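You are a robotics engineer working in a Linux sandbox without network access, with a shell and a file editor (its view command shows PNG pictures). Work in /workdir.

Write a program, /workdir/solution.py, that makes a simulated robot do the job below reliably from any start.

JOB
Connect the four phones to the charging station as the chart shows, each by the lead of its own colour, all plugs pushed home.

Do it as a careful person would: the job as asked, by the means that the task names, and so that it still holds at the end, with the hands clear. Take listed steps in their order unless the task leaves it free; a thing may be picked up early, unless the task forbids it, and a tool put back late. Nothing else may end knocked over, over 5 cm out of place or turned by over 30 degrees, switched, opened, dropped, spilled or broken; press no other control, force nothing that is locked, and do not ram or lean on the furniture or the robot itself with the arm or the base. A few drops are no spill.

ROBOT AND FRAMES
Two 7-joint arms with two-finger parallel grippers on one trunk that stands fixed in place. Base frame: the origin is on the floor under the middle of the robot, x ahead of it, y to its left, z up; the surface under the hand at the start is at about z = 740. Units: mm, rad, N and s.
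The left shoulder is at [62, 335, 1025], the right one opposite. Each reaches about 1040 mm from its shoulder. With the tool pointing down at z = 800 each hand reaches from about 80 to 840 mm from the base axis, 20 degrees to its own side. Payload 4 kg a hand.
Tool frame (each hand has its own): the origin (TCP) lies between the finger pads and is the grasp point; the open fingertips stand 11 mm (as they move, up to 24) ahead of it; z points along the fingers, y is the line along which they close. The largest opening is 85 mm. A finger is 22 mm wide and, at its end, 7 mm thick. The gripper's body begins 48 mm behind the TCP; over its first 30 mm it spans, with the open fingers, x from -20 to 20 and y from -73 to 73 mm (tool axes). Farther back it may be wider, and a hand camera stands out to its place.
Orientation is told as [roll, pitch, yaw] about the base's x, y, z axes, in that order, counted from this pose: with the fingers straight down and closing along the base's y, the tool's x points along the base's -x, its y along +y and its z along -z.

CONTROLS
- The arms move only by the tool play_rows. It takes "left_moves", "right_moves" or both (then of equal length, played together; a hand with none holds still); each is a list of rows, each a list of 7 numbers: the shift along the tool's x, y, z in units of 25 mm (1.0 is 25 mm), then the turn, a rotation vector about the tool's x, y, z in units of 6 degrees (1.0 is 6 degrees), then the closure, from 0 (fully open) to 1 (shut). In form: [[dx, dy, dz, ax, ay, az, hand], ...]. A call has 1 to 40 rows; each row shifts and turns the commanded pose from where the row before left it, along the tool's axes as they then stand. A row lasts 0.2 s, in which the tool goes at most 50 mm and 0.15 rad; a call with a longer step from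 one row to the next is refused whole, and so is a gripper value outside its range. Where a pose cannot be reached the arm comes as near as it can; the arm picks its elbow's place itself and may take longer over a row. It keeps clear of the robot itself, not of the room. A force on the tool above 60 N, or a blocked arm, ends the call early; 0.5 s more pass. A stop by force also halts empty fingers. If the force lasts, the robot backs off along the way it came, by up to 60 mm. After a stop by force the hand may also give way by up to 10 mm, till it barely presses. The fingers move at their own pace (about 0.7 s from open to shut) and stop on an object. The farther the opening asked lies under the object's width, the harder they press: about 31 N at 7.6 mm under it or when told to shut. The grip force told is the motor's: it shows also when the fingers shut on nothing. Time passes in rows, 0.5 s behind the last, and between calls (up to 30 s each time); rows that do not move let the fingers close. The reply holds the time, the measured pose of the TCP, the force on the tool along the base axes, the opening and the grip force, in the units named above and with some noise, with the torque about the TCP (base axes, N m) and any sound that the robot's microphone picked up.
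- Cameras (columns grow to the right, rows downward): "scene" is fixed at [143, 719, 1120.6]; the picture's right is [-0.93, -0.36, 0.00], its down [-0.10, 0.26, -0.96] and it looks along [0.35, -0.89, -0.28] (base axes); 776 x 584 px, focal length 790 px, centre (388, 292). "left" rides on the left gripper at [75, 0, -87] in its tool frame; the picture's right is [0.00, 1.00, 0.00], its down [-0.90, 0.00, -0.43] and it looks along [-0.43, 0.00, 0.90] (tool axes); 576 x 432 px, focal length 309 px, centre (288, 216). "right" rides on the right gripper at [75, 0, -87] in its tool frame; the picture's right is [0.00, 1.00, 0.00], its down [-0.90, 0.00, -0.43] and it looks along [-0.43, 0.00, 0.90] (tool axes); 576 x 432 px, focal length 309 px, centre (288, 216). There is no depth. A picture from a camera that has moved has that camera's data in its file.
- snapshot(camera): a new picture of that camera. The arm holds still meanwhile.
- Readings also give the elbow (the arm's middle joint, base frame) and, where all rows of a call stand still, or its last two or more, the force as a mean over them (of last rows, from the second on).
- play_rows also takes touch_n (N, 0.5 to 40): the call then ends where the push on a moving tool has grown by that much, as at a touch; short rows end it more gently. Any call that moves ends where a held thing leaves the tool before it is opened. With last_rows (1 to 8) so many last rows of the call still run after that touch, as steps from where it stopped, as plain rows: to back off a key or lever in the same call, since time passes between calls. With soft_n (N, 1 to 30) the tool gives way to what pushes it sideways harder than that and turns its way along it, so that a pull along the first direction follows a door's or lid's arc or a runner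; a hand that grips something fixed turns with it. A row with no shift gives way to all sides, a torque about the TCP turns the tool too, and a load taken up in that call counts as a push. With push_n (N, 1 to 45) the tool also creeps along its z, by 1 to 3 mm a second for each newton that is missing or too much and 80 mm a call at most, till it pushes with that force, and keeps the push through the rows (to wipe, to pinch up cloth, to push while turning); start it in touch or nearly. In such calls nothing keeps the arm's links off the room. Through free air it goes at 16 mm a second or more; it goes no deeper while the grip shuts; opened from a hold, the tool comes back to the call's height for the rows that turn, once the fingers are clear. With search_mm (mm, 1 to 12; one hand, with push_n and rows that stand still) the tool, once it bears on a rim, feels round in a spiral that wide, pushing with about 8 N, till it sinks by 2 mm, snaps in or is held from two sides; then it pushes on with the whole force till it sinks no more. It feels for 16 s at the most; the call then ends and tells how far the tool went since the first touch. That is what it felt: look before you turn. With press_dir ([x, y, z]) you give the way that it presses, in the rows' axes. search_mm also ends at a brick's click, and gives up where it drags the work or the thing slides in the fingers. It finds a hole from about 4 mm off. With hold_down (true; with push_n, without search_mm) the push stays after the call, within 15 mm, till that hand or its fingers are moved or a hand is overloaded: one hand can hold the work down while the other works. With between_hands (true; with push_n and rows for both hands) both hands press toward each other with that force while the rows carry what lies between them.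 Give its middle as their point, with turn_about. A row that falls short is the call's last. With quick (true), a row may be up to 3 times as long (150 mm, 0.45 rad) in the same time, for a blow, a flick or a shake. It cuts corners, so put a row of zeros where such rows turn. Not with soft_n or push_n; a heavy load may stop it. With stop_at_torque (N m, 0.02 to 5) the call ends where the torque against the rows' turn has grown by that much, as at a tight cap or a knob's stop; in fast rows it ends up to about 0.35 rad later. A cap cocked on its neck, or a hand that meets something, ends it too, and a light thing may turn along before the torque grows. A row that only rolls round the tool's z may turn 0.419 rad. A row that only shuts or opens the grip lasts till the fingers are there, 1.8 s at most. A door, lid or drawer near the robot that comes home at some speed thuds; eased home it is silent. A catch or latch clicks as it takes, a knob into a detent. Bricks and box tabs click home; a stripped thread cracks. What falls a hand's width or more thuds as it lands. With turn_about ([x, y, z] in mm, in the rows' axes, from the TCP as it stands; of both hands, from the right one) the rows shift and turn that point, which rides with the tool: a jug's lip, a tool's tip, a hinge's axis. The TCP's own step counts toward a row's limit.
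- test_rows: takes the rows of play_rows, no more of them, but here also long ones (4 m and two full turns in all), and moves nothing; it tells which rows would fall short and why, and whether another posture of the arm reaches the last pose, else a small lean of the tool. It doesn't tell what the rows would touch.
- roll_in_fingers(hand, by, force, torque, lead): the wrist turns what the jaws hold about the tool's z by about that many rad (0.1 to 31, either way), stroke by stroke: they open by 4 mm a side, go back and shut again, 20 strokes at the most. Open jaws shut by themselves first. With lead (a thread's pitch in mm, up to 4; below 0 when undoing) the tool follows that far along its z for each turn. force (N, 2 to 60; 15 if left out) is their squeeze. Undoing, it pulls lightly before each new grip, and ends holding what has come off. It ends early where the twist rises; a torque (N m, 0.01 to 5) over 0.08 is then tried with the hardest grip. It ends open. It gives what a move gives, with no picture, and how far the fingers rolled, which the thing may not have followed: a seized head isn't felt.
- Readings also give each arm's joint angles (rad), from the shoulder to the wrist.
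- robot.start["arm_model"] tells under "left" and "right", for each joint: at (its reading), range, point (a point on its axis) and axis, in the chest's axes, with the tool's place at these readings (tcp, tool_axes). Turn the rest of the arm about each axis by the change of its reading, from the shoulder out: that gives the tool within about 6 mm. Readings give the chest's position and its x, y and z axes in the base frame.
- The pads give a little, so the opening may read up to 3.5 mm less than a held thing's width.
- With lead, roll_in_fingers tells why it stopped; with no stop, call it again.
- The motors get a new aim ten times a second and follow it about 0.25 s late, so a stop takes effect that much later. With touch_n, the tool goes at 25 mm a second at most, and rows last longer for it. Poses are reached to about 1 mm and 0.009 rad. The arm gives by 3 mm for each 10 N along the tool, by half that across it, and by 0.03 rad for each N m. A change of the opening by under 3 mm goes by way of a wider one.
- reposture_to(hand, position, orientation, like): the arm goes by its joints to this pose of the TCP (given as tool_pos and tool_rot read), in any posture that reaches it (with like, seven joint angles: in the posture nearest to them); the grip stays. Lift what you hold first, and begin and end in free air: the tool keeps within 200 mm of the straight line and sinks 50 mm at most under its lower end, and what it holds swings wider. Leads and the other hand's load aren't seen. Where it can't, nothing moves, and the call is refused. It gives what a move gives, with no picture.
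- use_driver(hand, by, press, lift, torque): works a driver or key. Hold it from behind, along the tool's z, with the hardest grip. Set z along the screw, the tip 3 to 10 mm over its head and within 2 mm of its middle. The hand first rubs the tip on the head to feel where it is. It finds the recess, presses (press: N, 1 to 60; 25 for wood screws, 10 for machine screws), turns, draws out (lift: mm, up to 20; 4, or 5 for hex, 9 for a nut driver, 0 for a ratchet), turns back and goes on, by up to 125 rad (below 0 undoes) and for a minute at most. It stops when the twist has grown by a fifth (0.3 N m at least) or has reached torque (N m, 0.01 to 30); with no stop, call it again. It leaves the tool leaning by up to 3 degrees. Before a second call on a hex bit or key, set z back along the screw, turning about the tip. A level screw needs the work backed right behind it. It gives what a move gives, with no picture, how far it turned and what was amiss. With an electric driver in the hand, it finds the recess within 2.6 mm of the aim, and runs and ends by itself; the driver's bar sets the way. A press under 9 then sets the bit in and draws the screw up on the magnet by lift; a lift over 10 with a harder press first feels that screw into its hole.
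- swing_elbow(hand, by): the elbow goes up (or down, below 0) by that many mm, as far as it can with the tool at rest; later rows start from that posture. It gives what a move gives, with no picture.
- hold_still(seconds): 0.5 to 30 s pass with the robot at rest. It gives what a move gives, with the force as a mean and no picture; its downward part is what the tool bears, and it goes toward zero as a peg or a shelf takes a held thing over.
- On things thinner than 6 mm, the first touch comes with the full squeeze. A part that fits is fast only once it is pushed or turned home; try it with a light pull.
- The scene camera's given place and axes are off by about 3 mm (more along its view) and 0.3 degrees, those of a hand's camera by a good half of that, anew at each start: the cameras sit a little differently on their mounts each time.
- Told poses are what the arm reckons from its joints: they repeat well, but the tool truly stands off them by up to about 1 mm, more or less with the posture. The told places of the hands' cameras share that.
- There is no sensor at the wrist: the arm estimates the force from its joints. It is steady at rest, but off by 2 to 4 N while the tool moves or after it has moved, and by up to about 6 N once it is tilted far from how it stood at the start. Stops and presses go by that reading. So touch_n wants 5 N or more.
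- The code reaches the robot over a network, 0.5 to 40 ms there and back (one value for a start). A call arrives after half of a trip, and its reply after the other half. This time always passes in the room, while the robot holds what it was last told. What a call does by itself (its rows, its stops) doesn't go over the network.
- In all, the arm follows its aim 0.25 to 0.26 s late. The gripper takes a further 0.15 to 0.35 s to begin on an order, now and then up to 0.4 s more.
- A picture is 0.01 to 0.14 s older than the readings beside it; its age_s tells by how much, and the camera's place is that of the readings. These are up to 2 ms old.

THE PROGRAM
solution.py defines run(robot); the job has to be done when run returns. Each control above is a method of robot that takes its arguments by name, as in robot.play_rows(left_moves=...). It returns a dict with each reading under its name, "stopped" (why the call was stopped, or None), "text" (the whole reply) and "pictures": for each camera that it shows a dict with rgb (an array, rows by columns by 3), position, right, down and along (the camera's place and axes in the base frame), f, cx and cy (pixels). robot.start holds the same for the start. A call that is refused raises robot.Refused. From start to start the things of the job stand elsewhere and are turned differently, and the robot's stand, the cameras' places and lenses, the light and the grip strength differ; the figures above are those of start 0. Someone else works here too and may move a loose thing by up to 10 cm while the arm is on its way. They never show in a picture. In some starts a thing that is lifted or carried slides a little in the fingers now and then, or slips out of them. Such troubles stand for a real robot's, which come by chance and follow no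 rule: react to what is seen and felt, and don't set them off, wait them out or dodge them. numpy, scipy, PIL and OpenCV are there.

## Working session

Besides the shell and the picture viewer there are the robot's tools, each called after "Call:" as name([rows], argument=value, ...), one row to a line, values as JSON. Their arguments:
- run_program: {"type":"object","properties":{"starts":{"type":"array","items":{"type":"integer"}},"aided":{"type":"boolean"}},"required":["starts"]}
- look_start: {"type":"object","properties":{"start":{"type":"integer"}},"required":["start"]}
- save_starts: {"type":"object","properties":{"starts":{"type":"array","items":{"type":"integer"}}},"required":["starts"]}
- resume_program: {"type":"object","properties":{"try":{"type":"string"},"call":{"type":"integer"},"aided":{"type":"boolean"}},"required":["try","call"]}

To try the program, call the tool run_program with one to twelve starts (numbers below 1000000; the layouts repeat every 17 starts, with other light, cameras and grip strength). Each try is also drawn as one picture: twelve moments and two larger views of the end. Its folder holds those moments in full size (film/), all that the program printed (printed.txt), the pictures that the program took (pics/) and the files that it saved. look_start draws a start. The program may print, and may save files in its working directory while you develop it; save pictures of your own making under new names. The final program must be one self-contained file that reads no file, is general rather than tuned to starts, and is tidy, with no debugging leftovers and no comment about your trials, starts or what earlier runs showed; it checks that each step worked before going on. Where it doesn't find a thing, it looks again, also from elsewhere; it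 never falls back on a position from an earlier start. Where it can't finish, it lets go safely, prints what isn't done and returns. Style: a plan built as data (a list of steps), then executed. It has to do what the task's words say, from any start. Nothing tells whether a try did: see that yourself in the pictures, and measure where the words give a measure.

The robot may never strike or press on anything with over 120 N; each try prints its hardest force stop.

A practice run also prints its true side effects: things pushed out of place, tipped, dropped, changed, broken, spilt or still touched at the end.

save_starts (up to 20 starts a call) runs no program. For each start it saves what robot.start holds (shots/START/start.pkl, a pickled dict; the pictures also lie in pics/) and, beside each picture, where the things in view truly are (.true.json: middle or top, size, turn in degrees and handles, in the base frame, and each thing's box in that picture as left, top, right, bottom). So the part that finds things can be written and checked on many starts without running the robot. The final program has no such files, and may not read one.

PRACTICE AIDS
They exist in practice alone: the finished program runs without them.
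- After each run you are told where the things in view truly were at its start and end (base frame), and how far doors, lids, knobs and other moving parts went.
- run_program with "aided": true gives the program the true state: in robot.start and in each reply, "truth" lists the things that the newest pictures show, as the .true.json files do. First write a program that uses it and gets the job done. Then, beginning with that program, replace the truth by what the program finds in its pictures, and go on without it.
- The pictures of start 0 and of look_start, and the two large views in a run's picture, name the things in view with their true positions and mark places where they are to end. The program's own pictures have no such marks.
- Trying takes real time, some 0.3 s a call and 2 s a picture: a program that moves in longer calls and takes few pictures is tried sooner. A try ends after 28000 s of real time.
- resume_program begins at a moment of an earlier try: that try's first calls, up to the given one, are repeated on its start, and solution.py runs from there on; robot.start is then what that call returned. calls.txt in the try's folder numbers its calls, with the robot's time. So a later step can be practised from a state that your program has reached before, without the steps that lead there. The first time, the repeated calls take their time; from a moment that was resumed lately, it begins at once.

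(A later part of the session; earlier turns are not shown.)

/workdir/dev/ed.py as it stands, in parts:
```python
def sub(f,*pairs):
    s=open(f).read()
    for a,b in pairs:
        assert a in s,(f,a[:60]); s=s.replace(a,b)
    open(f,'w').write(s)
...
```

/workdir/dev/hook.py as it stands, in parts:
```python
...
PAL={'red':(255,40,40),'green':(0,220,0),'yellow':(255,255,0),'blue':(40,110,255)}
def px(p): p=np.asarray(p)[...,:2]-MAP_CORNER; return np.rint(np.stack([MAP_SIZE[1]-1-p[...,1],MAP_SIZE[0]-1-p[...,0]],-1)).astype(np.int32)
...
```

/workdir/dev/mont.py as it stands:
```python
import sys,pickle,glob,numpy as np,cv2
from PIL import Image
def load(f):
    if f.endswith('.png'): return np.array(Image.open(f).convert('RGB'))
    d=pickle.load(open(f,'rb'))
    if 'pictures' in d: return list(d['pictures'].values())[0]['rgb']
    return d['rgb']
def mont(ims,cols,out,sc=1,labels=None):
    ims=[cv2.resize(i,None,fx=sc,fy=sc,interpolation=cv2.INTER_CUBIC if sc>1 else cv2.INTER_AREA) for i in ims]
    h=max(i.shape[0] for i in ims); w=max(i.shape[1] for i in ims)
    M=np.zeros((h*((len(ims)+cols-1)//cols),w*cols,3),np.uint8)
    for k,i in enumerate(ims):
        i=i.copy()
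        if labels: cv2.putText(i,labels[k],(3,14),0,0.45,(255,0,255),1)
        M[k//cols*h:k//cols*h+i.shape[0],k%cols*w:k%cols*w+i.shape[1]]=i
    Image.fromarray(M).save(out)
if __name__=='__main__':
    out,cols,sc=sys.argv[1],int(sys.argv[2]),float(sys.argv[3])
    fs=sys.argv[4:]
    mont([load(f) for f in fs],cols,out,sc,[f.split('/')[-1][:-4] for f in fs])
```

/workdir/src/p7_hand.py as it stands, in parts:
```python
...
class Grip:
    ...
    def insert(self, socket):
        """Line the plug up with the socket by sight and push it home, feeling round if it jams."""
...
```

```bash
cd /workdir && cat src/p7_hand.py src/p8_job.py
```

```text
# ---------------------------------------------------------------- handling a plug

PROBES = [(0, 0), (0, 1.8), (0, -1.8), (1.5, 0), (-1.5, 0), (0, 3.6)]   # sideways, upward


def body_ends(view, plug):
    """Where the top of the plug's body is seen to begin and end, counted forward from its centre."""
    shape, along = plug.shape, span(24, 0.2)
    lines = grid(along, [2.2 - shape.width / 2, shape.width / 2 - 2.2], [shape.height / 2])[:, :, 0]
    shown = view.sample(view.strength[COLOURS.index(plug.colour)], plug.centre + lines @ turn(plug.yaw).T)
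    rise = ndimage.gaussian_filter1d(shown.mean(axis=1), 2, order=1)
    rear = np.argmax(rise * (np.abs(along + shape.body / 2 + 3) < 8))
    front = np.argmax(-rise * (np.abs(along - shape.body / 2) < 8))
    return along[[rear, front]]


class Grip:
    """A plug between the fingers of an arm."""

    def __init__(self, arm, plug, yaw):
        """Close in on the plug with two looks, take hold of it and check the hold."""
        self.arm, shape = arm, plug.shape
        view = arm.look_from([*plug.spot(-9), 187], yaw)
        pose, filled = fit_body([view], plug, [5, 5, 0, 0.2, 0])
        if filled < 0.6:
            raise Trouble(f"{plug} is not where it was")
        plug = replace(plug, centre=pose[:3], yaw=yaw + wrap(pose[3] - yaw))
        foreign = np.argwhere(~np.isin(view.label, (-1, COLOURS.index(plug.colour))) & ~view.near[COLOURS.index(plug.colour)])
        things = view.at_height(np.vstack([foreign[:, ::-1], (0, 0)]), plug.centre[2])[:, :2]
        space = room_round(plug, things) + CABLE_RADIUS
        if space < -FINGER_THICKNESS / 2:
            raise Awkward(f"there is no room for the fingers beside {plug}")
        opening = shape.width + np.clip(space + 2, 4.5, 10)
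        arm.travel(fingertips_at(plug.spot(-GRIP_BACK), plug.centre[2] + 36, plug.yaw), opening)
        pose, filled = fit_body([view, arm.look()], plug, [4, 4, 6, 0.1, 0])
        dbg("   fit", plug.centre, pose, filled, space)
        if filled < 0.6:
            raise Trouble(f"{plug} has moved")
        if pose[2] < shape.height / 2 + 3:
            pose[2] = shape.height / 2
        self.plug = plug = replace(plug, centre=pose[:3], yaw=pose[3])
        down = fingertips_at(plug.spot(-GRIP_BACK), plug.centre[2] - shape.height / 2 + 0.3, plug.yaw)
        if not (arm.go(shifted(down, z=12), step=12.0) and arm.go(down, step=4.0, pressing=True)):
            raise Awkward(f"the fingers did not get down to {plug}")
        arm.grip(0.0)
        self.height = arm.pose[2] - plug.centre[2]
        self.back = GRIP_BACK
        self.ends = body_ends(arm.look(), self.held)
        dbg("   ends", self.ends, "height", self.height, "width", arm.width)
        if not self.firm:
            arm.grip(opening)
            raise Awkward(f"the fingers did not close squarely on {plug}")

    @property
    def firm(self):
        return abs(self.arm.width - self.plug.shape.width) < 0.8

    @property
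    def held(self):
        """The plug where the hand now has it."""
        return replace(self.plug, centre=self.arm.place_of([-self.back, 0, self.height]), yaw=self.arm.pose[3])

    def pose_for(self, plug):
        """The pose of the hand that gives the held plug this place and yaw."""
        return pose_of(plug.centre, plug.yaw, point=[-self.back, 0, self.height])

    def carry(self, pose):
        return self.arm.go(raised(self.arm.aim), raised(pose), pose, step=18.0)

    def release(self):
        self.arm.grip(self.plug.shape.width + 8)
        self.arm.go(shifted(self.arm.aim, x=-3, z=45), step=15.0)

    def set_down(self, spot, yaw=0.0):
        down = self.pose_for(replace(self.plug, centre=np.r_[spot, self.plug.shape.height / 2 + 0.5], yaw=yaw))
        if self.carry(shifted(down, z=12)):
            self.arm.go(down, step=5.0, pressing=True)
        self.release()

    def press(self, goal):
        """Push the plug forward to its goal; True if it snapped home."""
        arm = self.arm
        arm.go(shifted(self.pose_for(goal), x=goal.shape.metal + 1.5), step=2.0, pressing=True)
        short = goal.centre[0] - self.held.centre[0]
        snapped = "snap" in str(arm.reading.get("heard"))
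        dbg("   press short", short, snapped)
        arm.go(shifted(arm.aim, x=arm.pose[0] - arm.aim[0] + 0.5), step=4.0, pressing=True)
        return snapped

    def insert(self, socket):
        """Line the plug up with the socket by sight and push it home, feeling round if it jams."""
        arm, plug = self.arm, self.plug
        stand_off = plug.shape.metal + 14
        if not self.carry(shifted(self.pose_for(seated(plug.colour, plug.kind, socket)), x=-stand_off)):
            raise Trouble(f"{plug} did not get to its socket")
        for sideways, upward in PROBES:
            if not self.firm:
                raise Trouble(f"{plug} slipped in the fingers")
            view = arm.look()
            ends = body_ends(view, self.held)
            seen = find_socket(view, plug.kind, socket)
            dbg("   slide", ends - self.ends, "socket", None if seen is None else seen - socket, find_socket.score)
            goal = seated(plug.colour, plug.kind, (socket if seen is None else seen) + [0, sideways, upward])
            goal.centre[0] -= ends[1] - plug.shape.body / 2
            arm.go(shifted(self.pose_for(goal), x=-plug.shape.metal - 3), step=5.0)
            if self.press(goal):
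                return
            arm.go(shifted(self.pose_for(goal), x=-stand_off), step=5.0)
        raise Trouble(f"{plug} did not go in")


def is_home(view, plug):
    """Whether a view from above shows no metal between the plug's body and what it is in."""
    along = np.arange(-70, 8, 0.25)
    own = view.strength[COLOURS.index(plug.colour)]

    def coloured(offsets):
        lines = grid(along, plug.centre[1] + np.array(offsets), [plug.centre[2] + plug.shape.height / 2])
        return view.sample(own, lines[:, :, 0]).min(axis=1) > 0.45

    face = along[coloured([-22, -14, 14, 22]).argmax()] if plug.kind == "slim" else -1.5
    share = coloured([-1.5, 1.5])[(along > face - 3.5) & (along < face - 0.5)].mean()
    dbg("   home?", plug, face, share, along[coloured([-1.5, 1.5])][-1:])
    return share > 0.6


# ---------------------------------------------------------------- the job

MOST_STEPS = 20


class Job:
    """What the robot knows of the job, and the steps that it can take."""

    def __init__(self, robot):
        self.robot = robot
        self.arms = [Arm(robot, side) for side in SIDE]
        self.numerals, self.sockets, self.slides, self.layout = None, {}, {}, None
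        self.plugged, self.awkward, self.failures = set(), set(), Counter()

    def nearest_arm(self, spot):
        return min(self.arms, key=lambda arm: arm.stretch(np.asarray(spot, float)))

    def find_phones(self):
        """Look down on the table till all phones are seen; their row gives a first frame."""
        for arm in self.arms:
            arm.park()
        spots = {}
        for place in ([400, 0, 510], [480, 110, 480], [450, -90, 480], [300, 40, 480]):
            view = self.arms[0].look_from(place)
            found = {colour: find_phone(view, colour) for colour in COLOURS if colour not in spots}
            spots.update({colour: phone[0] for colour, phone in found.items() if phone})
            if len(spots) == len(COLOURS):
                break
        else:
            raise Trouble("not all of the phones can be seen")
        row = sorted(spots.values(), key=lambda spot: spot[1])
        middle, yaw = np.mean(row, axis=0), bearing(row[-1] - row[0]) - np.pi / 2
        for arm in self.arms:
            arm.set_frame(np.r_[middle, 0], yaw)
        for colour, spot in spots.items():
            self.sockets[colour, "slim"] = np.r_[0.6, (spot - middle) @ heading(yaw + np.pi / 2), SHAPES["slim"].socket_z]

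    def line_up_arms(self):
        """Each arm measures its camera's mount, then finds the station and the sockets on its side."""
        for arm in self.arms:
            for place in ([-240, 100, 187], [-200, 170, 187], [-270, 20, 187], [-170, 60, 187]):
                arm.travel(camera_at(np.multiply(place, [1, arm.sign, 1])), FULL_OPENING)
                view = arm.look(in_tool_axes=True)
                arm.mat, error = view.mat, mount_error(view, arm.width)
                if error:
                    arm.camera_shift, arm.camera_turn = error
                    break
            for place, pitch in (([-135, 0, 125], -0.6), ([-105, 10, 160], -0.35), ([-160, -15, 125], -0.7)):
                station = find_station(arm.look_from(place, pitch=pitch))
                if station:
                    break
            else:
                raise Trouble("the station's ports can't be seen")
            arm.set_frame(*station)
            self.numerals = port_numerals(arm.look())
            mine = {key: socket for key, socket in self.sockets.items() if socket[1] * arm.sign > 0}
            view = arm.look_from([-105, np.mean([s[1] for s in mine.values()]), 160], pitch=-0.35)
            for key, socket in mine.items():
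                seen = find_socket(view, "slim", socket)
                self.sockets[key] = socket if seen is None else seen
                dbg("socket", key, socket, seen)
            arm.park()

    def read_chart(self):
        arm, chart = self.nearest_arm([0, 0]), {}
        for place, pitch in (([-130, 0, 290], -0.9), ([-70, 50, 250], -0.9), ([-70, -50, 250], -0.9), ([-160, 0, 220], -1.1)):
            chart.update(read_chart(arm.look_from(place, pitch=pitch), self.numerals))
            if len(set(chart.values())) == len(COLOURS):
                break
        else:
            raise Trouble("the chart can't be read")
        print("chart:", ", ".join(f"{colour} to port {chart[colour] + 1}" for colour in COLOURS))
        for colour, port in chart.items():
            self.sockets[colour, "wide"] = np.array([0, port_offsets()[port], SHAPES["wide"].socket_z])

    def map_leads(self):
        """Look over the mat with both hands: where each plug is and how the cables lie."""
        central, views = self.nearest_arm([0, 0]), []
        for arm in sorted(self.arms, key=lambda arm: arm.aim[2]):
            places = [(-65, 0, 0.27), (-160, 0, 0.45)] * (arm is central) + [(-160, 180, 0.45), (-65, 180, 0.27)]
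            views += [arm.look_from([x, arm.sign * y, 285], pitch=pitch) for x, y, pitch in places]
            arm.park()
        clouds, leads = colour_clouds(views), {}
        self.slides = {colour: phone_slide(clouds[colour], self.sockets[colour, "slim"]) for colour in COLOURS}
        if any(self.slides.values()):
            dbg_map(self, clouds, leads, None)
            return
        self.plugged = {key for key in self.plugged if is_seen(views, seated(*key, self.sockets[key]))}
        for colour, cloud in clouds.items():
            plugs = {kind: seated(colour, kind, self.sockets[colour, kind])
                     for kind in SHAPES if (colour, kind) in self.plugged}
            for kind in SHAPES:
                plugs[kind] = plugs.get(kind) or find_plug(cloud, colour, kind, plugs.get(OTHER_END[kind]))
                if not plugs[kind]:
                    dbg_map(self, clouds, leads, None)
                    raise Trouble(f"the {kind} {colour} plug can't be seen")
            leads[colour] = Lead(plugs, trace_cable(cloud, plugs["wide"], plugs["slim"]))
        self.layout = Layout(leads, find_overlaps(views, clouds, leads))
        dbg_map(self, clouds, *self.layout)

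    def choose_hand(self, spot, yaw, goal):
        """The arm and its yaw for a grip at a spot; one that also reaches the goal is preferred."""
        def effort(choice):
            arm, turned = choice
            far = max(arm.stretch(spot), arm.stretch(goal))
            return far + 300 * (far > EASY_REACH) + 50 * abs(turned - 0.5 * arm.sign)

        choices = [(arm, wrap(yaw) + 2 * np.pi * turns) for arm in self.arms for turns in (0, arm.sign)]
        for arm, turned in sorted(choices, key=effort):
            grip = fingertips_at(spot, 0, turned - 0.08 * arm.sign)
            view = camera_at([*(spot - 9 * heading(yaw)), 187], turned)
            if -1.4 < turned * arm.sign < 5.0 and arm.can_go(view, grip):
                return arm, turned
        raise Trouble("neither hand can get at a plug")

    def free_spot(self, plug, near, arms):
        """A spot on the mat close to near, with room round the plug and within reach of the arms."""
        things = obstacles(self.layout.leads, plug)

        def cost(spot):
            space = room_round(replace(plug, centre=np.r_[spot, 0], yaw=0.0), things)
            beyond = max(arm.stretch(spot) for arm in arms) - EASY_REACH + 20
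            return np.linalg.norm(spot - near[:2]) - 8 * min(space, 12) + 10 * max(beyond, 0)

        return min(grid(np.arange(-200, -55, 10), span(230, 10)).reshape(-1, 2), key=cost)

    def plug_in(self, colour, kind):
        """Take a plug to its socket, or to where the other hand can if it is too far for one."""
        plug, socket = self.layout.leads[colour].plugs[kind], self.sockets[colour, kind]
        home = seated(colour, kind, socket)
        arm, yaw = self.choose_hand(plug.spot(-GRIP_BACK), plug.yaw, socket)
        grip = Grip(arm, plug, yaw)
        if np.linalg.norm(grip.plug.centre - home.centre) < 12:
            grip.press(home)
        elif arm.stretch(socket) > EASY_REACH:
            grip.set_down(self.free_spot(plug, socket, [arm, self.nearest_arm(socket)]))
            return
        else:
            try:
                grip.insert(socket)
            except Trouble:
                grip.set_down(self.free_spot(plug, arm.pose, [arm]))
                raise
        grip.release()
        self.plugged.add((colour, kind))

    def pull_free(self, colour, kind):
        """Draw a plug by its cable out of a tight place or from under other leads."""
        plug = self.layout.leads[colour].plugs[kind]
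        spot, yaw, shift = plan_pull(self.layout, plug)
        dbg("   pull", spot, yaw, shift)
        arm, yaw = self.choose_hand(spot, yaw, spot + shift)
        down = fingertips_at(spot, 0.3, yaw)
        self.awkward.discard((colour, kind))
        if not (arm.travel(shifted(down, z=15), opening=14.0) and arm.go(down, step=4.0, pressing=True)):
            raise Trouble(f"the fingers did not get down to the cable of {plug}")
        arm.grip(0.0)
        arm.look()
        held = 1.0 < arm.width < 5.5
        if held:
            arm.go(shifted(down, *shift / 5, 10), shifted(down, *shift, 10), shifted(down, *shift, 4), step=8.0)
        arm.grip(14.0)
        if not held:
            raise Trouble(f"the fingers missed the cable of {plug}")

    def push_back(self, colour, kind):
        """Slide a phone back into its holder, a finger to each side of its socket."""
        socket = self.sockets[colour, kind]
        arm = self.nearest_arm(socket)
        home = fingertips_at(socket - [FINGER_HALF_WIDTH - 2, 0, 0], socket[2] - 3)
        if arm.travel(shifted(home, x=-self.slides[colour] - 10), opening=28.0):
            arm.go(home, shifted(home, x=-6), step=4.0, pressing=True)

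    def check_plugs(self):
        """Look straight down on every socket; a plug that is not home counts as loose again."""
        for colour, kind in sorted(self.plugged, key=lambda key: self.sockets[key][1]):
            socket = self.sockets[colour, kind]
            arm = self.nearest_arm(socket)
            for other in self.arms:
                if other is not arm:
                    other.park()
            if not is_home(arm.look_from([-12, socket[1], 200], pitch=0.25), seated(colour, kind, socket)):
                print("NOT HOME", colour, kind)
        arm.park()

    def connect_leads(self):
        for _ in range(MOST_STEPS):
            self.map_leads()
            plan = [Step("push_back", colour, "slim") for colour, slide in self.slides.items() if slide]
            plan = plan or plan_steps(self.layout, self.sockets, self.awkward, self.failures)
            dbg("PLAN", [s.action[:3] + " " + s.kind[0] + s.colour[0] for s in plan], plan_steps.cost)
            if not plan:
                return
            action, colour, kind = plan[0]
            try:
                getattr(self, action)(colour, kind)
            except Trouble as trouble:
                print(trouble)
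                dbg("TROUBLE", trouble)
                self.failures[colour, kind] += 1
                if isinstance(trouble, Awkward):
                    self.awkward.add((colour, kind))
                if sum(self.failures.values()) > 4:
                    return


def run(robot):
    job = Job(robot)
    for step in (job.find_phones, job.line_up_arms, job.read_chart, job.connect_leads, job.check_plugs):
        step()
    dbg_end(job)
```

```bash
cd /workdir && cat dev/hook.py dev/off.py dev/maps.py dev/lg.sh dev/ed.py build.sh
```

```text
# ======== development hook
import pickle as _pk, time as _time
np.set_printoptions(precision=2,suppress=True,linewidth=200)
_N=[0]; _LOG=open('log.txt','w'); _TR={}
def dbg(*a): print(*a,file=_LOG,flush=True)
_look0=Arm.look; _go0=Arm.go
def _look(self,in_tool_axes=False):
    import sys
    rb=self.robot
    class W:
        def snapshot(s,**k):
            s.L=rb.snapshot(**k); return s.L
    w=W(); self.robot=w
    try: v=_look0(self,in_tool_axes)
    finally: self.robot=rb
    f=sys._getframe(1)
    while f.f_code.co_name in ('look_from','<listcomp>','<genexpr>'): f=f.f_back
    _N[0]+=1; name='v%03d_%s_%s'%(_N[0],self.side[0],f.f_code.co_name)
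    tr={}
    for t in w.L.get('truth') or []:
        if 'plug' in t['name'] or 'phone' in t['name']:
            tr[t['name']]=(((np.array(t['centre'])-self.origin)@self.frame).round(1).tolist(),t['yaw']+90,t['tilt'],t['foot_top_z'][0]-740,t['foot_top_z'][1]-740)
    _TR.update(tr)
    _pk.dump(dict(rgb=v.rgb.astype(np.uint8),position=v.position,axes=v.axes,focal=v.focal,centre=v.centre+.5,mat=v.mat,pose=self.pose,width=self.width,origin=self.origin,frame=self.frame,truth=tr,side=self.side),open(name+'.pkl','wb'))
    dbg('  LOOK',name)
    return v
def _go(self,*poses,**k):
    ok=_go0(self,*poses,**k); r=self.reading
    dbg('    go %s t=%.1f'%(self.side[0],r['t']),poses[-1],'err',(self.pose-poses[-1])*[1,1,1,100,100,100],'F',r[self.side+'_force'],'w',self.width,r.get('heard',''),'q',np.round(r[self.side+'_joint angles'],1),'' if ok else 'NOT OK '+str(r['stopped'])+str([k for k in r if 'reach' in k]))
    return ok
Arm.look=_look; Arm.go=_go
PAL={'red':(255,40,40),'green':(0,220,0),'yellow':(255,255,0),'blue':(40,110,255)}
def px(p): p=np.asarray(p)[...,:2]-MAP_CORNER; return np.rint(np.stack([MAP_SIZE[1]-1-p[...,1],MAP_SIZE[0]-1-p[...,0]],-1)).astype(np.int32)
_M=[0]
def dbg_map(job,clouds,leads,overlaps):
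    im=np.zeros(MAP_SIZE+(3,),np.uint8)
    cv2.rectangle(im,tuple(px([0,250]).tolist()),tuple(px([69,-250]).tolist()),(60,60,60),-1); cv2.line(im,tuple(px([-281,350]).tolist()),tuple(px([-281,-399]).tolist()),(90,90,90))
    for c,P in clouds.items():
        q=px(P); im[q[:,1],q[:,0]]=np.array(PAL[c])*np.clip(0.6+P[:,2:]/60,0,1)
    for l in leads.values():
        cv2.polylines(im,[px(l.course)],False,(200,200,200),1)
        for p in l.plugs.values():
            if not p.plugged: cv2.arrowedLine(im,tuple(px(p.tail).tolist()),tuple(px(p.spot(25)).tolist()),(255,255,255) if p.kind=='wide' else (255,0,255),1,tipLength=.25)
    for (a,b),L in (overlaps or {}).items():
        for s,_ in L: cv2.circle(im,tuple(px(s).tolist()),8,PAL[a],1)
    _M[0]+=1; cv2.imwrite('map%02d.png'%_M[0],im[...,::-1])
    _pk.dump({c:(l.course,{k:(p.centre,p.yaw,p.plugged) for k,p in l.plugs.items()}) for c,l in leads.items()},open('map%02d.pkl'%_M[0],'wb'))
    dbg('MAP',_M[0],' | '.join('%s%s %s %.0f'%(p.kind[0],p.colour[0],p.centre.round().astype(int),np.degrees(p.yaw)) for l in leads.values() for p in l.plugs.values() if not p.plugged))
    if _TR: dbg('TRUE',' | '.join('%s%s %s %.0f t%.0f'%(n[0],n[5],np.round(t[0]).astype(int),t[1],t[2]-90) for n,t in _TR.items() if 'plug' in n))
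def dbg_end(job):
    print('END',len(job.plugged),'maps',_M[0],)
import sys,glob,pickle; sys.path.insert(0,'/workdir/dev')
from mont import mont
dbg=print
for _f in sorted(glob.glob('/workdir/src/p*.py')): exec(compile(open(_f).read(),_f,'exec'))
np.set_printoptions(precision=2,suppress=True,linewidth=200)
def toolview(f):
    d=pickle.load(open(f,'rb')); h=list(d['pictures'])[0]; p=d['pictures'][h]
    r=d[h+'_tool_rot']; R=tool_axes(r[2],r[1],r[0]); t=np.array(d[h+'_tool_pos'])
    ax=np.array([p['right'],p['down'],p['along']])
    return View(p['rgb'],R.T@(p['position']-t),ax@R,p['f'],(p['cx'],p['cy'])),d[h+'_width'],R,t,h,d
def load(f):
    d=pickle.load(open(f,'rb')); v=View(d['rgb'],d['position'],d['axes'],d['focal'],d['centre'],d['mat']); v.d=d; return v
def vs(run,*ns): return [load(glob.glob(f'/workdir/runs/{run}/v{n:03d}_*.pkl')[0]) for n in ns]
PAL={'red':(255,40,40),'green':(0,220,0),'yellow':(255,255,0),'blue':(40,110,255)}
def px(p): p=np.asarray(p)[...,:2]-MAP_CORNER; return np.rint(np.stack([MAP_SIZE[1]-1-p[...,1],MAP_SIZE[0]-1-p[...,0]],-1)).astype(np.int32)
def draw(clouds,plugs=(),curves=()):
    im=np.zeros(MAP_SIZE+(3,),np.uint8)
    cv2.rectangle(im,tuple(px([0,250]).tolist()),tuple(px([69,-250]).tolist()),(60,60,60),-1); cv2.line(im,tuple(px([-281,350]).tolist()),tuple(px([-281,-399]).tolist()),(90,90,90))
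    for c,P in clouds.items():
        q=px(P); im[q[:,1],q[:,0]]=np.array(PAL[c])*np.clip(0.55+P[:,2:]/60,0,1)
    for p in plugs: cv2.arrowedLine(im,tuple(px(p.tail).tolist()),tuple(px(p.spot(25)).tolist()),(255,255,255) if p.kind=='wide' else (255,0,255),1,tipLength=.25)
    for c in curves: cv2.polylines(im,[px(c)],False,(255,255,255),1)
    return im
SOCK={}
for c,p,v in (('red',32,208),('green',-32,128),('yellow',64,-128),('blue',-64,-208)): SOCK[c,'wide']=np.array([0,p,33.8]); SOCK[c,'slim']=np.array([.6,v,30.9])
def short(plan): return ' '.join(('PULL-' if s.action=='pull_free' else '' if s.action=='plug_in' else s.action+'-')+s.kind[0]+s.colour[0] for s in plan)
def layout_of(V,plugged=()):
    C=colour_clouds(V); L={}
    for c in COLOURS:
        P={k:seated(c,k,SOCK[c,k]) for k in SHAPES if is_seen(V,seated(c,k,SOCK[c,k]))}
        for k in SHAPES: P[k]=P.get(k) or find_plug(C[c],c,k,P.get(OTHER_END[k]))
        L[c]=Lead(P,trace_cable(C[c],P['wide'],P['slim']))
    return C,Layout(L,find_overlaps(V,C,L))
def mapviews(run,m): return [load(f) for f in sorted(glob.glob(f'/workdir/runs/{run}/v*map_leads.pkl'))[6*m-6:6*m]]
import sys,glob,re; sys.path.insert(0,'/workdir/dev')
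from mont import *
run=sys.argv[1]; a=int(sys.argv[2]) if len(sys.argv)>2 else 1; b=int(sys.argv[3]) if len(sys.argv)>3 else 99
fs=sorted(glob.glob(f'/workdir/runs/{run}/map*.png'))[a-1:b]
lab={};n=0
for l in open(f'/workdir/runs/{run}/log.txt'):
    if l.startswith('MAP'): n=int(l.split()[1]); lab[n]=str(n)
    if l.startswith('PLAN'): lab[n]+=' '+''.join(re.findall(r"'([^']*)'",l)[:1])
    if l.startswith('TROUBLE') and n: lab[n]+=' !'+l[8:45].strip()
mont([load(f)[45:400,60:790] for f in fs],4,'/workdir/v/a.png',0.52,[lab[int(f[-6:-4])] for f in fs])
#!/bin/sh
grep -vE "^    go|LOOK|^TRUE|^MAP|home\?|^socket" /workdir/runs/$1/log.txt | sed -E "s/([0-9]\.[0-9])[0-9]+/\1/g; s/[',]//g; s/plu //g; s/ +/ /g" | awk '/^PLAN/{printf "\n"} {printf "%s |",$0}' | sed -E 's/fit \[[^]]*\]/fit/'; echo
def sub(f,*pairs):
    s=open(f).read()
    for a,b in pairs:
        assert a in s,(f,a[:60]); s=s.replace(a,b)
    open(f,'w').write(s)
def between(f,a,b,new):
    s=open(f).read(); i=s.index(a); j=s.index(b,i) if b else len(s); open(f,'w').write(s[:i]+new+s[j:])
#!/bin/sh
cd /workdir; cat src/p*.py dev/hook.py > solution.py; python3 -m py_compile solution.py
```

```bash
cd /workdir && python3 - <<'E'
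import sys; sys.path.insert(0,'dev')
from ed import *
sub('dev/hook.py',("for s,_ in L: cv2.circle(im,tuple(px(s).tolist()),8,PAL[a],1)","for s,_ in L: cv2.circle(im,tuple(px(leads[b].course[s]).tolist()),8,PAL[a],1)"),
("def dbg_end(job):","plan_steps.cost=0\ndef dbg_end(job):"))
E
./build.sh; nproc; ls runs | tail -20
```

```text
2
006_start0
007_start3
007_start6
007_start9
008_start11
008_start15
008_start3
008_start4
008_start6
008_start7
009_start0
009_start13
009_start3
009_start4
009_start6
009_start9
010_start0
010_start4
010_start6
010_start9
```

Call:
run_program(starts=[3,6,9,13], aided=true)

```text
start 3: the program ran to its end; ended at 781 s after 544 calls; force stops 0; side effects: none; picture: runs/011_start3/film.png
truly, at the start (base frame, mm): red lead middle [269.0, -187.0, 742.0]; wide red plug middle [329.0, -84.0, 744.0], turned -55.0 degrees; slim red plug middle [386.0, -166.0, 743.0], turned -55.0 degrees; green lead middle [341.0, 53.0, 742.0]; wide green plug middle [451.0, 97.0, 744.0], turned -93.0 degrees; slim green plug middle [445.0, -2.0, 743.0], turned -93.0 degrees; yellow lead middle [352.0, -315.0, 742.0]; wide yellow plug middle [451.0, -249.0, 744.0], turned -81.0 degrees; slim yellow plug middle [466.0, -348.0, 743.0], turned -81.0 degrees; blue lead middle [331.0, 88.0, 743.0]; wide blue plug middle [442.0, 131.0, 744.0], turned -93.0 degrees; slim blue plug middle [436.0, 32.0, 743.0], turned -93.0 degrees; return label middle [468.0, -455.0, 815.0], turned -90.0 degrees; blue cased phone middle [546.0, -273.0, 771.0], turned -90.0 degrees; label feeder middle [516.0, -455.0, 777.0], turned -90.0 degrees; yellow cased phone middle [546.0, -193.0, 771.0], turned -90.0 degrees
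truly, at the end (base frame, mm): red lead middle [263.0, -304.0, 742.0]; wide red plug middle [253.0, -235.0, 744.0], turned -47.0 degrees; slim red plug middle [359.0, -191.0, 743.0], turned -36.0 degrees; green lead middle [225.0, -170.0, 742.0]; wide green plug middle [300.0, -149.0, 744.0], turned -101.0 degrees; slim green plug middle [352.0, -175.0, 743.0], turned -75.0 degrees; yellow lead middle [367.0, -98.0, 754.0]; wide yellow plug middle [464.0, 0.0, 773.0], turned -91.0 degrees; slim yellow plug middle [468.0, -192.0, 771.0], turned -90.0 degrees; blue lead middle [306.0, -186.0, 754.0]; wide blue plug middle [467.0, -129.0, 774.0], turned -90.0 degrees; slim blue plug middle [331.0, -268.0, 745.0], turned -94.0 degrees; return label middle [468.0, -455.0, 815.0], turned -90.0 degrees; label feeder middle [516.0, -455.0, 777.0], turned -90.0 degrees; foam-packed phone middle [320.0, -495.0, 748.0], turned 0.0 degrees; slim charger middle [316.0, -443.0, 748.0], turned 6.0 degrees
chart: red to port 2, green to port 4, yellow to port 1, blue to port 5
the fingers did not close squarely on the wide green plug
there is no room for the fingers beside the slim blue plug
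the fingers did not get down to the cable of the slim yellow plug
NOT HOME yellow wide
END 3 maps 20

start 6: the program ran to its end; ended at 758 s after 553 calls; force stops 0; side effects: none; picture: runs/011_start6/film.png
truly, at the start (base frame, mm): red lead middle [311.0, 89.0, 744.0]; wide red plug middle [407.0, 160.0, 744.0], turned -78.0 degrees; slim red plug middle [426.0, 62.0, 744.0], turned -80.0 degrees; green lead middle [322.0, 247.0, 743.0]; wide green plug middle [397.0, 341.0, 744.0], turned -62.0 degrees; slim green plug middle [439.0, 250.0, 743.0], turned -66.0 degrees; yellow lead middle [316.0, -8.0, 743.0]; wide yellow plug middle [434.0, -16.0, 744.0], turned -117.0 degrees; slim yellow plug middle [387.0, -104.0, 743.0], turned -119.0 degrees; blue lead middle [337.0, 144.0, 743.0]; wide blue plug middle [434.0, 204.0, 745.0], turned -87.0 degrees; slim blue plug middle [453.0, 107.0, 743.0], turned -84.0 degrees; red cased phone middle [596.0, 293.0, 771.0], turned -90.0 degrees; return label middle [518.0, -305.0, 815.0], turned -90.0 degrees; green cased phone middle [596.0, 213.0, 771.0], turned -90.0 degrees; blue cased phone middle [596.0, -123.0, 771.0], turned -90.0 degrees
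truly, at the end (base frame, mm): red lead middle [438.0, 221.0, 758.0]; wide red plug middle [517.0, 117.0, 774.0], turned -90.0 degrees; slim red plug middle [518.0, 293.0, 771.0], turned -90.0 degrees; green lead middle [259.0, 243.0, 742.0]; wide green plug middle [366.0, 323.0, 744.0], turned -70.0 degrees; slim green plug middle [360.0, 213.0, 743.0], turned -71.0 degrees; yellow lead middle [446.0, 66.0, 763.0]; wide yellow plug middle [516.0, 149.0, 774.0], turned -90.0 degrees; slim yellow plug middle [514.0, -42.0, 771.0], turned -91.0 degrees; blue lead middle [315.0, 144.0, 743.0]; wide blue plug middle [403.0, 205.0, 745.0], turned -86.0 degrees; slim blue plug middle [439.0, 119.0, 743.0], turned -79.0 degrees; return label middle [518.0, -305.0, 815.0], turned -90.0 degrees; teal mailer left back ear middle [474.0, -526.0, 741.0], turned to 0.0 degrees (shut 90.0, open 0.0); teal mailer left wall top middle [397.0, -482.0, 741.0], turned to -0.0 degrees (shut 90.0, open 0.0); teal mailer left inner wall middle [397.0, -450.0, 741.0], turned to -0.0 degrees (shut 90.0, open 0.0)
truly, parts that move: teal mailer left inner wall turns from 90 (shut) to 0 (open) degrees: -0 at the start, -0 to -0 on the way, -0 at the end; teal mailer left lid wing turns from 90 (shut) to 0 (open) degrees: 0 at the start, 0 to 0 on the way, 0 at the end; teal mailer left back ear turns from 90 (shut) to 0 (open) degrees: 0 at the start, 0 to 0 on the way, 0 at the end; teal mailer left wall top turns from 90 (shut) to 0 (open) degrees: -0 at the start, -0 to -0 on the way, -0 at the end
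chart: red to port 2, green to port 4, yellow to port 1, blue to port 5
END 4 maps 20

start 9: the program ran to its end; ended at 683 s after 535 calls; force stops 0; side effects: none; picture: runs/011_start9/film.png
truly, at the start (base frame, mm): red lead middle [299.0, -32.0, 742.0]; wide red plug middle [404.0, 16.0, 744.0], turned -87.0 degrees; slim red plug middle [409.0, -84.0, 743.0], turned -92.0 degrees; green lead middle [337.0, 200.0, 742.0]; wide green plug middle [406.0, 297.0, 744.0], turned -60.0 degrees; slim green plug middle [455.0, 210.0, 743.0], turned -60.0 degrees; yellow lead middle [379.0, -45.0, 743.0]; wide yellow plug middle [494.0, -7.0, 744.0], turned -98.0 degrees; slim yellow plug middle [479.0, -106.0, 743.0], turned -98.0 degrees; blue lead middle [317.0, 0.0, 743.0]; wide blue plug middle [423.0, 52.0, 744.0], turned -89.0 degrees; slim blue plug middle [426.0, -48.0, 743.0], turned -89.0 degrees; return label middle [518.0, -355.0, 815.0], turned -90.0 degrees; red cased phone middle [596.0, 243.0, 771.0], turned -90.0 degrees; green cased phone middle [596.0, 163.0, 771.0], turned -90.0 degrees; blue cased phone middle [596.0, -173.0, 771.0], turned -90.0 degrees
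truly, at the end (base frame, mm): red lead middle [488.0, 118.0, 763.0]; wide red plug middle [517.0, 67.0, 774.0], turned -90.0 degrees; slim red plug middle [517.0, 243.0, 771.0], turned -90.0 degrees; green lead middle [433.0, 88.0, 758.0]; wide green plug middle [517.0, 3.0, 774.0], turned -90.0 degrees; slim green plug middle [517.0, 163.0, 771.0], turned -90.0 degrees; yellow lead middle [416.0, 12.0, 756.0]; wide yellow plug middle [517.0, 99.0, 774.0], turned -90.0 degrees; slim yellow plug middle [515.0, -90.0, 770.0], turned -102.0 degrees; blue lead middle [413.0, -82.0, 757.0]; wide blue plug middle [516.0, -29.0, 774.0], turned -90.0 degrees; slim blue plug middle [511.0, -170.0, 771.0], turned -102.0 degrees; return label middle [518.0, -355.0, 815.0], turned -90.0 degrees; label feeder middle [566.0, -355.0, 777.0], turned -90.0 degrees; teal mailer left inner wall middle [397.0, -500.0, 741.0], turned to -0.0 degrees (shut 90.0, open 0.0); teal mailer left wall top middle [397.0, -532.0, 741.0], turned to -0.0 degrees (shut 90.0, open 0.0)
truly, parts that move: teal mailer left inner wall turns from 90 (shut) to 0 (open) degrees: -0 at the start, -0 to -0 on the way, -0 at the end; teal mailer left wall top turns from 90 (shut) to 0 (open) degrees: -0 at the start, -0 to -0 on the way, -0 at the end
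chart: red to port 2, green to port 4, yellow to port 1, blue to port 5
NOT HOME blue slim
END 8 maps 18

start 13: the program ran to its end; ended at 512 s after 377 calls; force stops 0; side effects: none; picture: runs/011_start13/film.png
truly, at the start (base frame, mm): red lead middle [382.0, -9.0, 743.0]; wide red plug middle [497.0, 22.0, 744.0], turned -100.0 degrees; slim red plug middle [479.0, -77.0, 743.0], turned -100.0 degrees; green lead middle [495.0, 351.0, 742.0]; wide green plug middle [613.0, 336.0, 744.0], turned -122.0 degrees; slim green plug middle [560.0, 252.0, 743.0], turned -122.0 degrees; yellow lead middle [309.0, -95.0, 741.0]; wide yellow plug middle [395.0, -13.0, 744.0], turned -71.0 degrees; slim yellow plug middle [427.0, -107.0, 743.0], turned -71.0 degrees; blue lead middle [431.0, 156.0, 742.0]; wide blue plug middle [536.0, 211.0, 744.0], turned -87.0 degrees; slim blue plug middle [541.0, 111.0, 743.0], turned -87.0 degrees; red cased phone middle [646.0, 243.0, 771.0], turned -90.0 degrees; green cased phone middle [646.0, 163.0, 771.0], turned -90.0 degrees; yellow cased phone middle [646.0, -93.0, 771.0], turned -90.0 degrees; return label middle [568.0, -355.0, 815.0], turned -90.0 degrees
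truly, at the end (base frame, mm): red lead middle [404.0, 101.0, 751.0]; wide red plug middle [565.0, 68.0, 775.0], turned -93.0 degrees; slim red plug middle [342.0, -3.0, 743.0], turned -180.0 degrees; green lead middle [487.0, 363.0, 742.0]; wide green plug middle [614.0, 337.0, 744.0], turned -123.0 degrees; slim green plug middle [536.0, 265.0, 743.0], turned -124.0 degrees; yellow lead middle [409.0, -112.0, 750.0]; wide yellow plug middle [349.0, 10.0, 751.0], turned -9.0 degrees; slim yellow plug middle [568.0, -93.0, 771.0], turned -90.0 degrees; blue lead middle [463.0, -99.0, 758.0]; wide blue plug middle [566.0, -29.0, 775.0], turned -91.0 degrees; slim blue plug middle [568.0, -173.0, 771.0], turned -90.0 degrees; return label middle [568.0, -355.0, 815.0], turned -90.0 degrees; teal mailer left inner wall middle [447.0, -500.0, 741.0], turned to -0.0 degrees (shut 90.0, open 0.0); foam-packed phone middle [420.0, -395.0, 748.0], turned 0.0 degrees; teal mailer left wall top middle [447.0, -531.0, 741.0], turned to -0.0 degrees (shut 90.0, open 0.0)
truly, parts that move: teal mailer left inner wall turns from 90 (shut) to 0 (open) degrees: -0 at the start, -0 to -0 on the way, -0 at the end; teal mailer left wall top turns from 90 (shut) to 0 (open) degrees: -0 at the start, -0 to -0 on the way, -0 at the end
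chart: red to port 2, green to port 4, yellow to port 1, blue to port 5
there is no room for the fingers beside the wide yellow plug
the slim red plug is not where it was
the fingers did not close squarely on the slim green plug
the fingers did not close squarely on the wide green plug
the fingers missed the cable of the wide yellow plug
END 4 maps 13
```

```bash
cd /workdir; sh dev/lg.sh 011_start6; python3 dev/maps.py 011_start6; grep -c "NOT OK" runs/011_*/log.txt
```

```text
PLAN [pul wy wy sy wr pul sr sr pul sg sg wg pul sb sb pul wb wb] 13.6 | pull [-223.3 -33.9] 0.0 [-59.5 -7.2] |
PLAN [sy wr pul sr sr wy pul sg sg wg pul sb sb pul wb wb] 16.7 | fit [-167.0 -171.7 3.4 -0.4 0. ] 0.8 21.8 | ends [-15.4 12. ] height 21.4 width 12.1 | slide [1.2 0.8] socket [0.3 0. 0. ] 0.7 | press short -0.7 True |
PLAN [pul wy wy wr pul sr sr pul sg sg wg pul sb sb pul wb wb] 12.2 | pull [-247.1 -78.8] 1.2 [-34.3 -10.9] |
PLAN [pus sy] 12.2 |
PLAN [pul wy wy wr pul sr sr pul sg sg wg pul sb sb pul wb wb] 12.9 | pull [-268.2 -91.1] 1.0 [-28.0 -33.9] |
PLAN [pul sg sg wg pul wr wr wy pul sb sb sr pul wb wb] 18.7 | pull [-248.5 114.3] -0.5 [-36. -0.1] |
PLAN [pul wy wy wr sr pul sg sg wg pul sb sb pul wb wb] 16.6 | pull [-288.1 -123.7] 0.9 [-17.0 -22.2] |
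PLAN [wr wy sr pul sg sg wg pul sb sb pul wb wb] 17.5 | fit [-125.2 70.2 4.4 0.4 0. ] 0.8 21.8 | ends [-16.4 13.4] height 21.2 width 16.0 | slide [0.2 0.6] socket [-0.3 -0.3 0. ] 0.9 | press short -0.3 True |
PLAN [pul wy wy sr pul sg sg wg pul sb sb pul wb wb] 9.1 | pull [-250.9 -43.3] 0.1 [-11.4 42.4] |
PLAN [pul wy wy sr pul sg sg wg pul wb wb pul sb sb] 9.7 | pull [-159.1 -3.3] -2.4 [67.0 11.2] |
PLAN [pul wy wy sr pul sg sg wg pul sb sb pul wb wb] 7.3 | pull [-111.0 -2.7] -2.8 [59.9 -1.4] |
PLAN [pul sr sr pul wy wy pul sg sg wg pul sb sb pul wb wb] 9.2 | pull [-168.2 28.6] -0.8 [-106.8 15.8] |
PLAN [wy pul wr wr sr pul sg sg wg pul sb sb pul wb wb] 7.7 | fit [-226.7 -16.3 5.5 3.1 0. ] 0.9 6.6 | ends [-15.6 14.2] height 20.2 width 16.0 | slide [-0.4 0. ] socket [-0.6 -0.3 0. ] 0.9 | press short -1.2 True |
PLAN [pul wr wr sr pul sg sg wg pul sb sb pul wb wb] 7.6 | pull [-115.6 47.0] -0.2 [-60.2 31.5] |
PLAN [wr sr pul sg sg wg pul sb sb pul wb wb] 6.3 | fit [-120.7 64.2 4.4 -0.2 0. ] 0.8 21.8 | ends [-16.2 13.6] height 20.4 width 16.0 | slide [0. 0.4] socket [-0.6 -0.3 0. ] 0.8 | press short -0.3 True |
PLAN [sr pul sg sg wg pul sb sb pul wb wb] 6.2 | fit [-140.2 -17.6 4.1 -0.2 0. ] 0.8 13.0 | ends [-14.8 12.6] height 21.0 width 12.1 | slide [0.8 0.6] socket [0.3 0.3 0. ] 0.9 | press short -1.2 True |
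PLAN [pul sg sg wg pul sb sb wb] 5.3 | pull [-217.6 101.9] 0.3 [-35.4 6.1 ] |
PLAN [pul sg sg wg pul sb sb wb] 6.5 | pull [-277.0 105.6] -0.1 [-55.5 22.5] |
PLAN [pul sg sg wg pul sb sb wb] 6.7 | pull [-280.8 104.5] -0.1 [-55.6 22.3] |
PLAN [pul sg sg wg pul sb sb wb] 6.1 | pull [-282.5 103.1] -0.1 [-55.5 22.6] |
runs/011_start13/log.txt:1
runs/011_start3/log.txt:3
runs/011_start6/log.txt:3
runs/011_start9/log.txt:0
```

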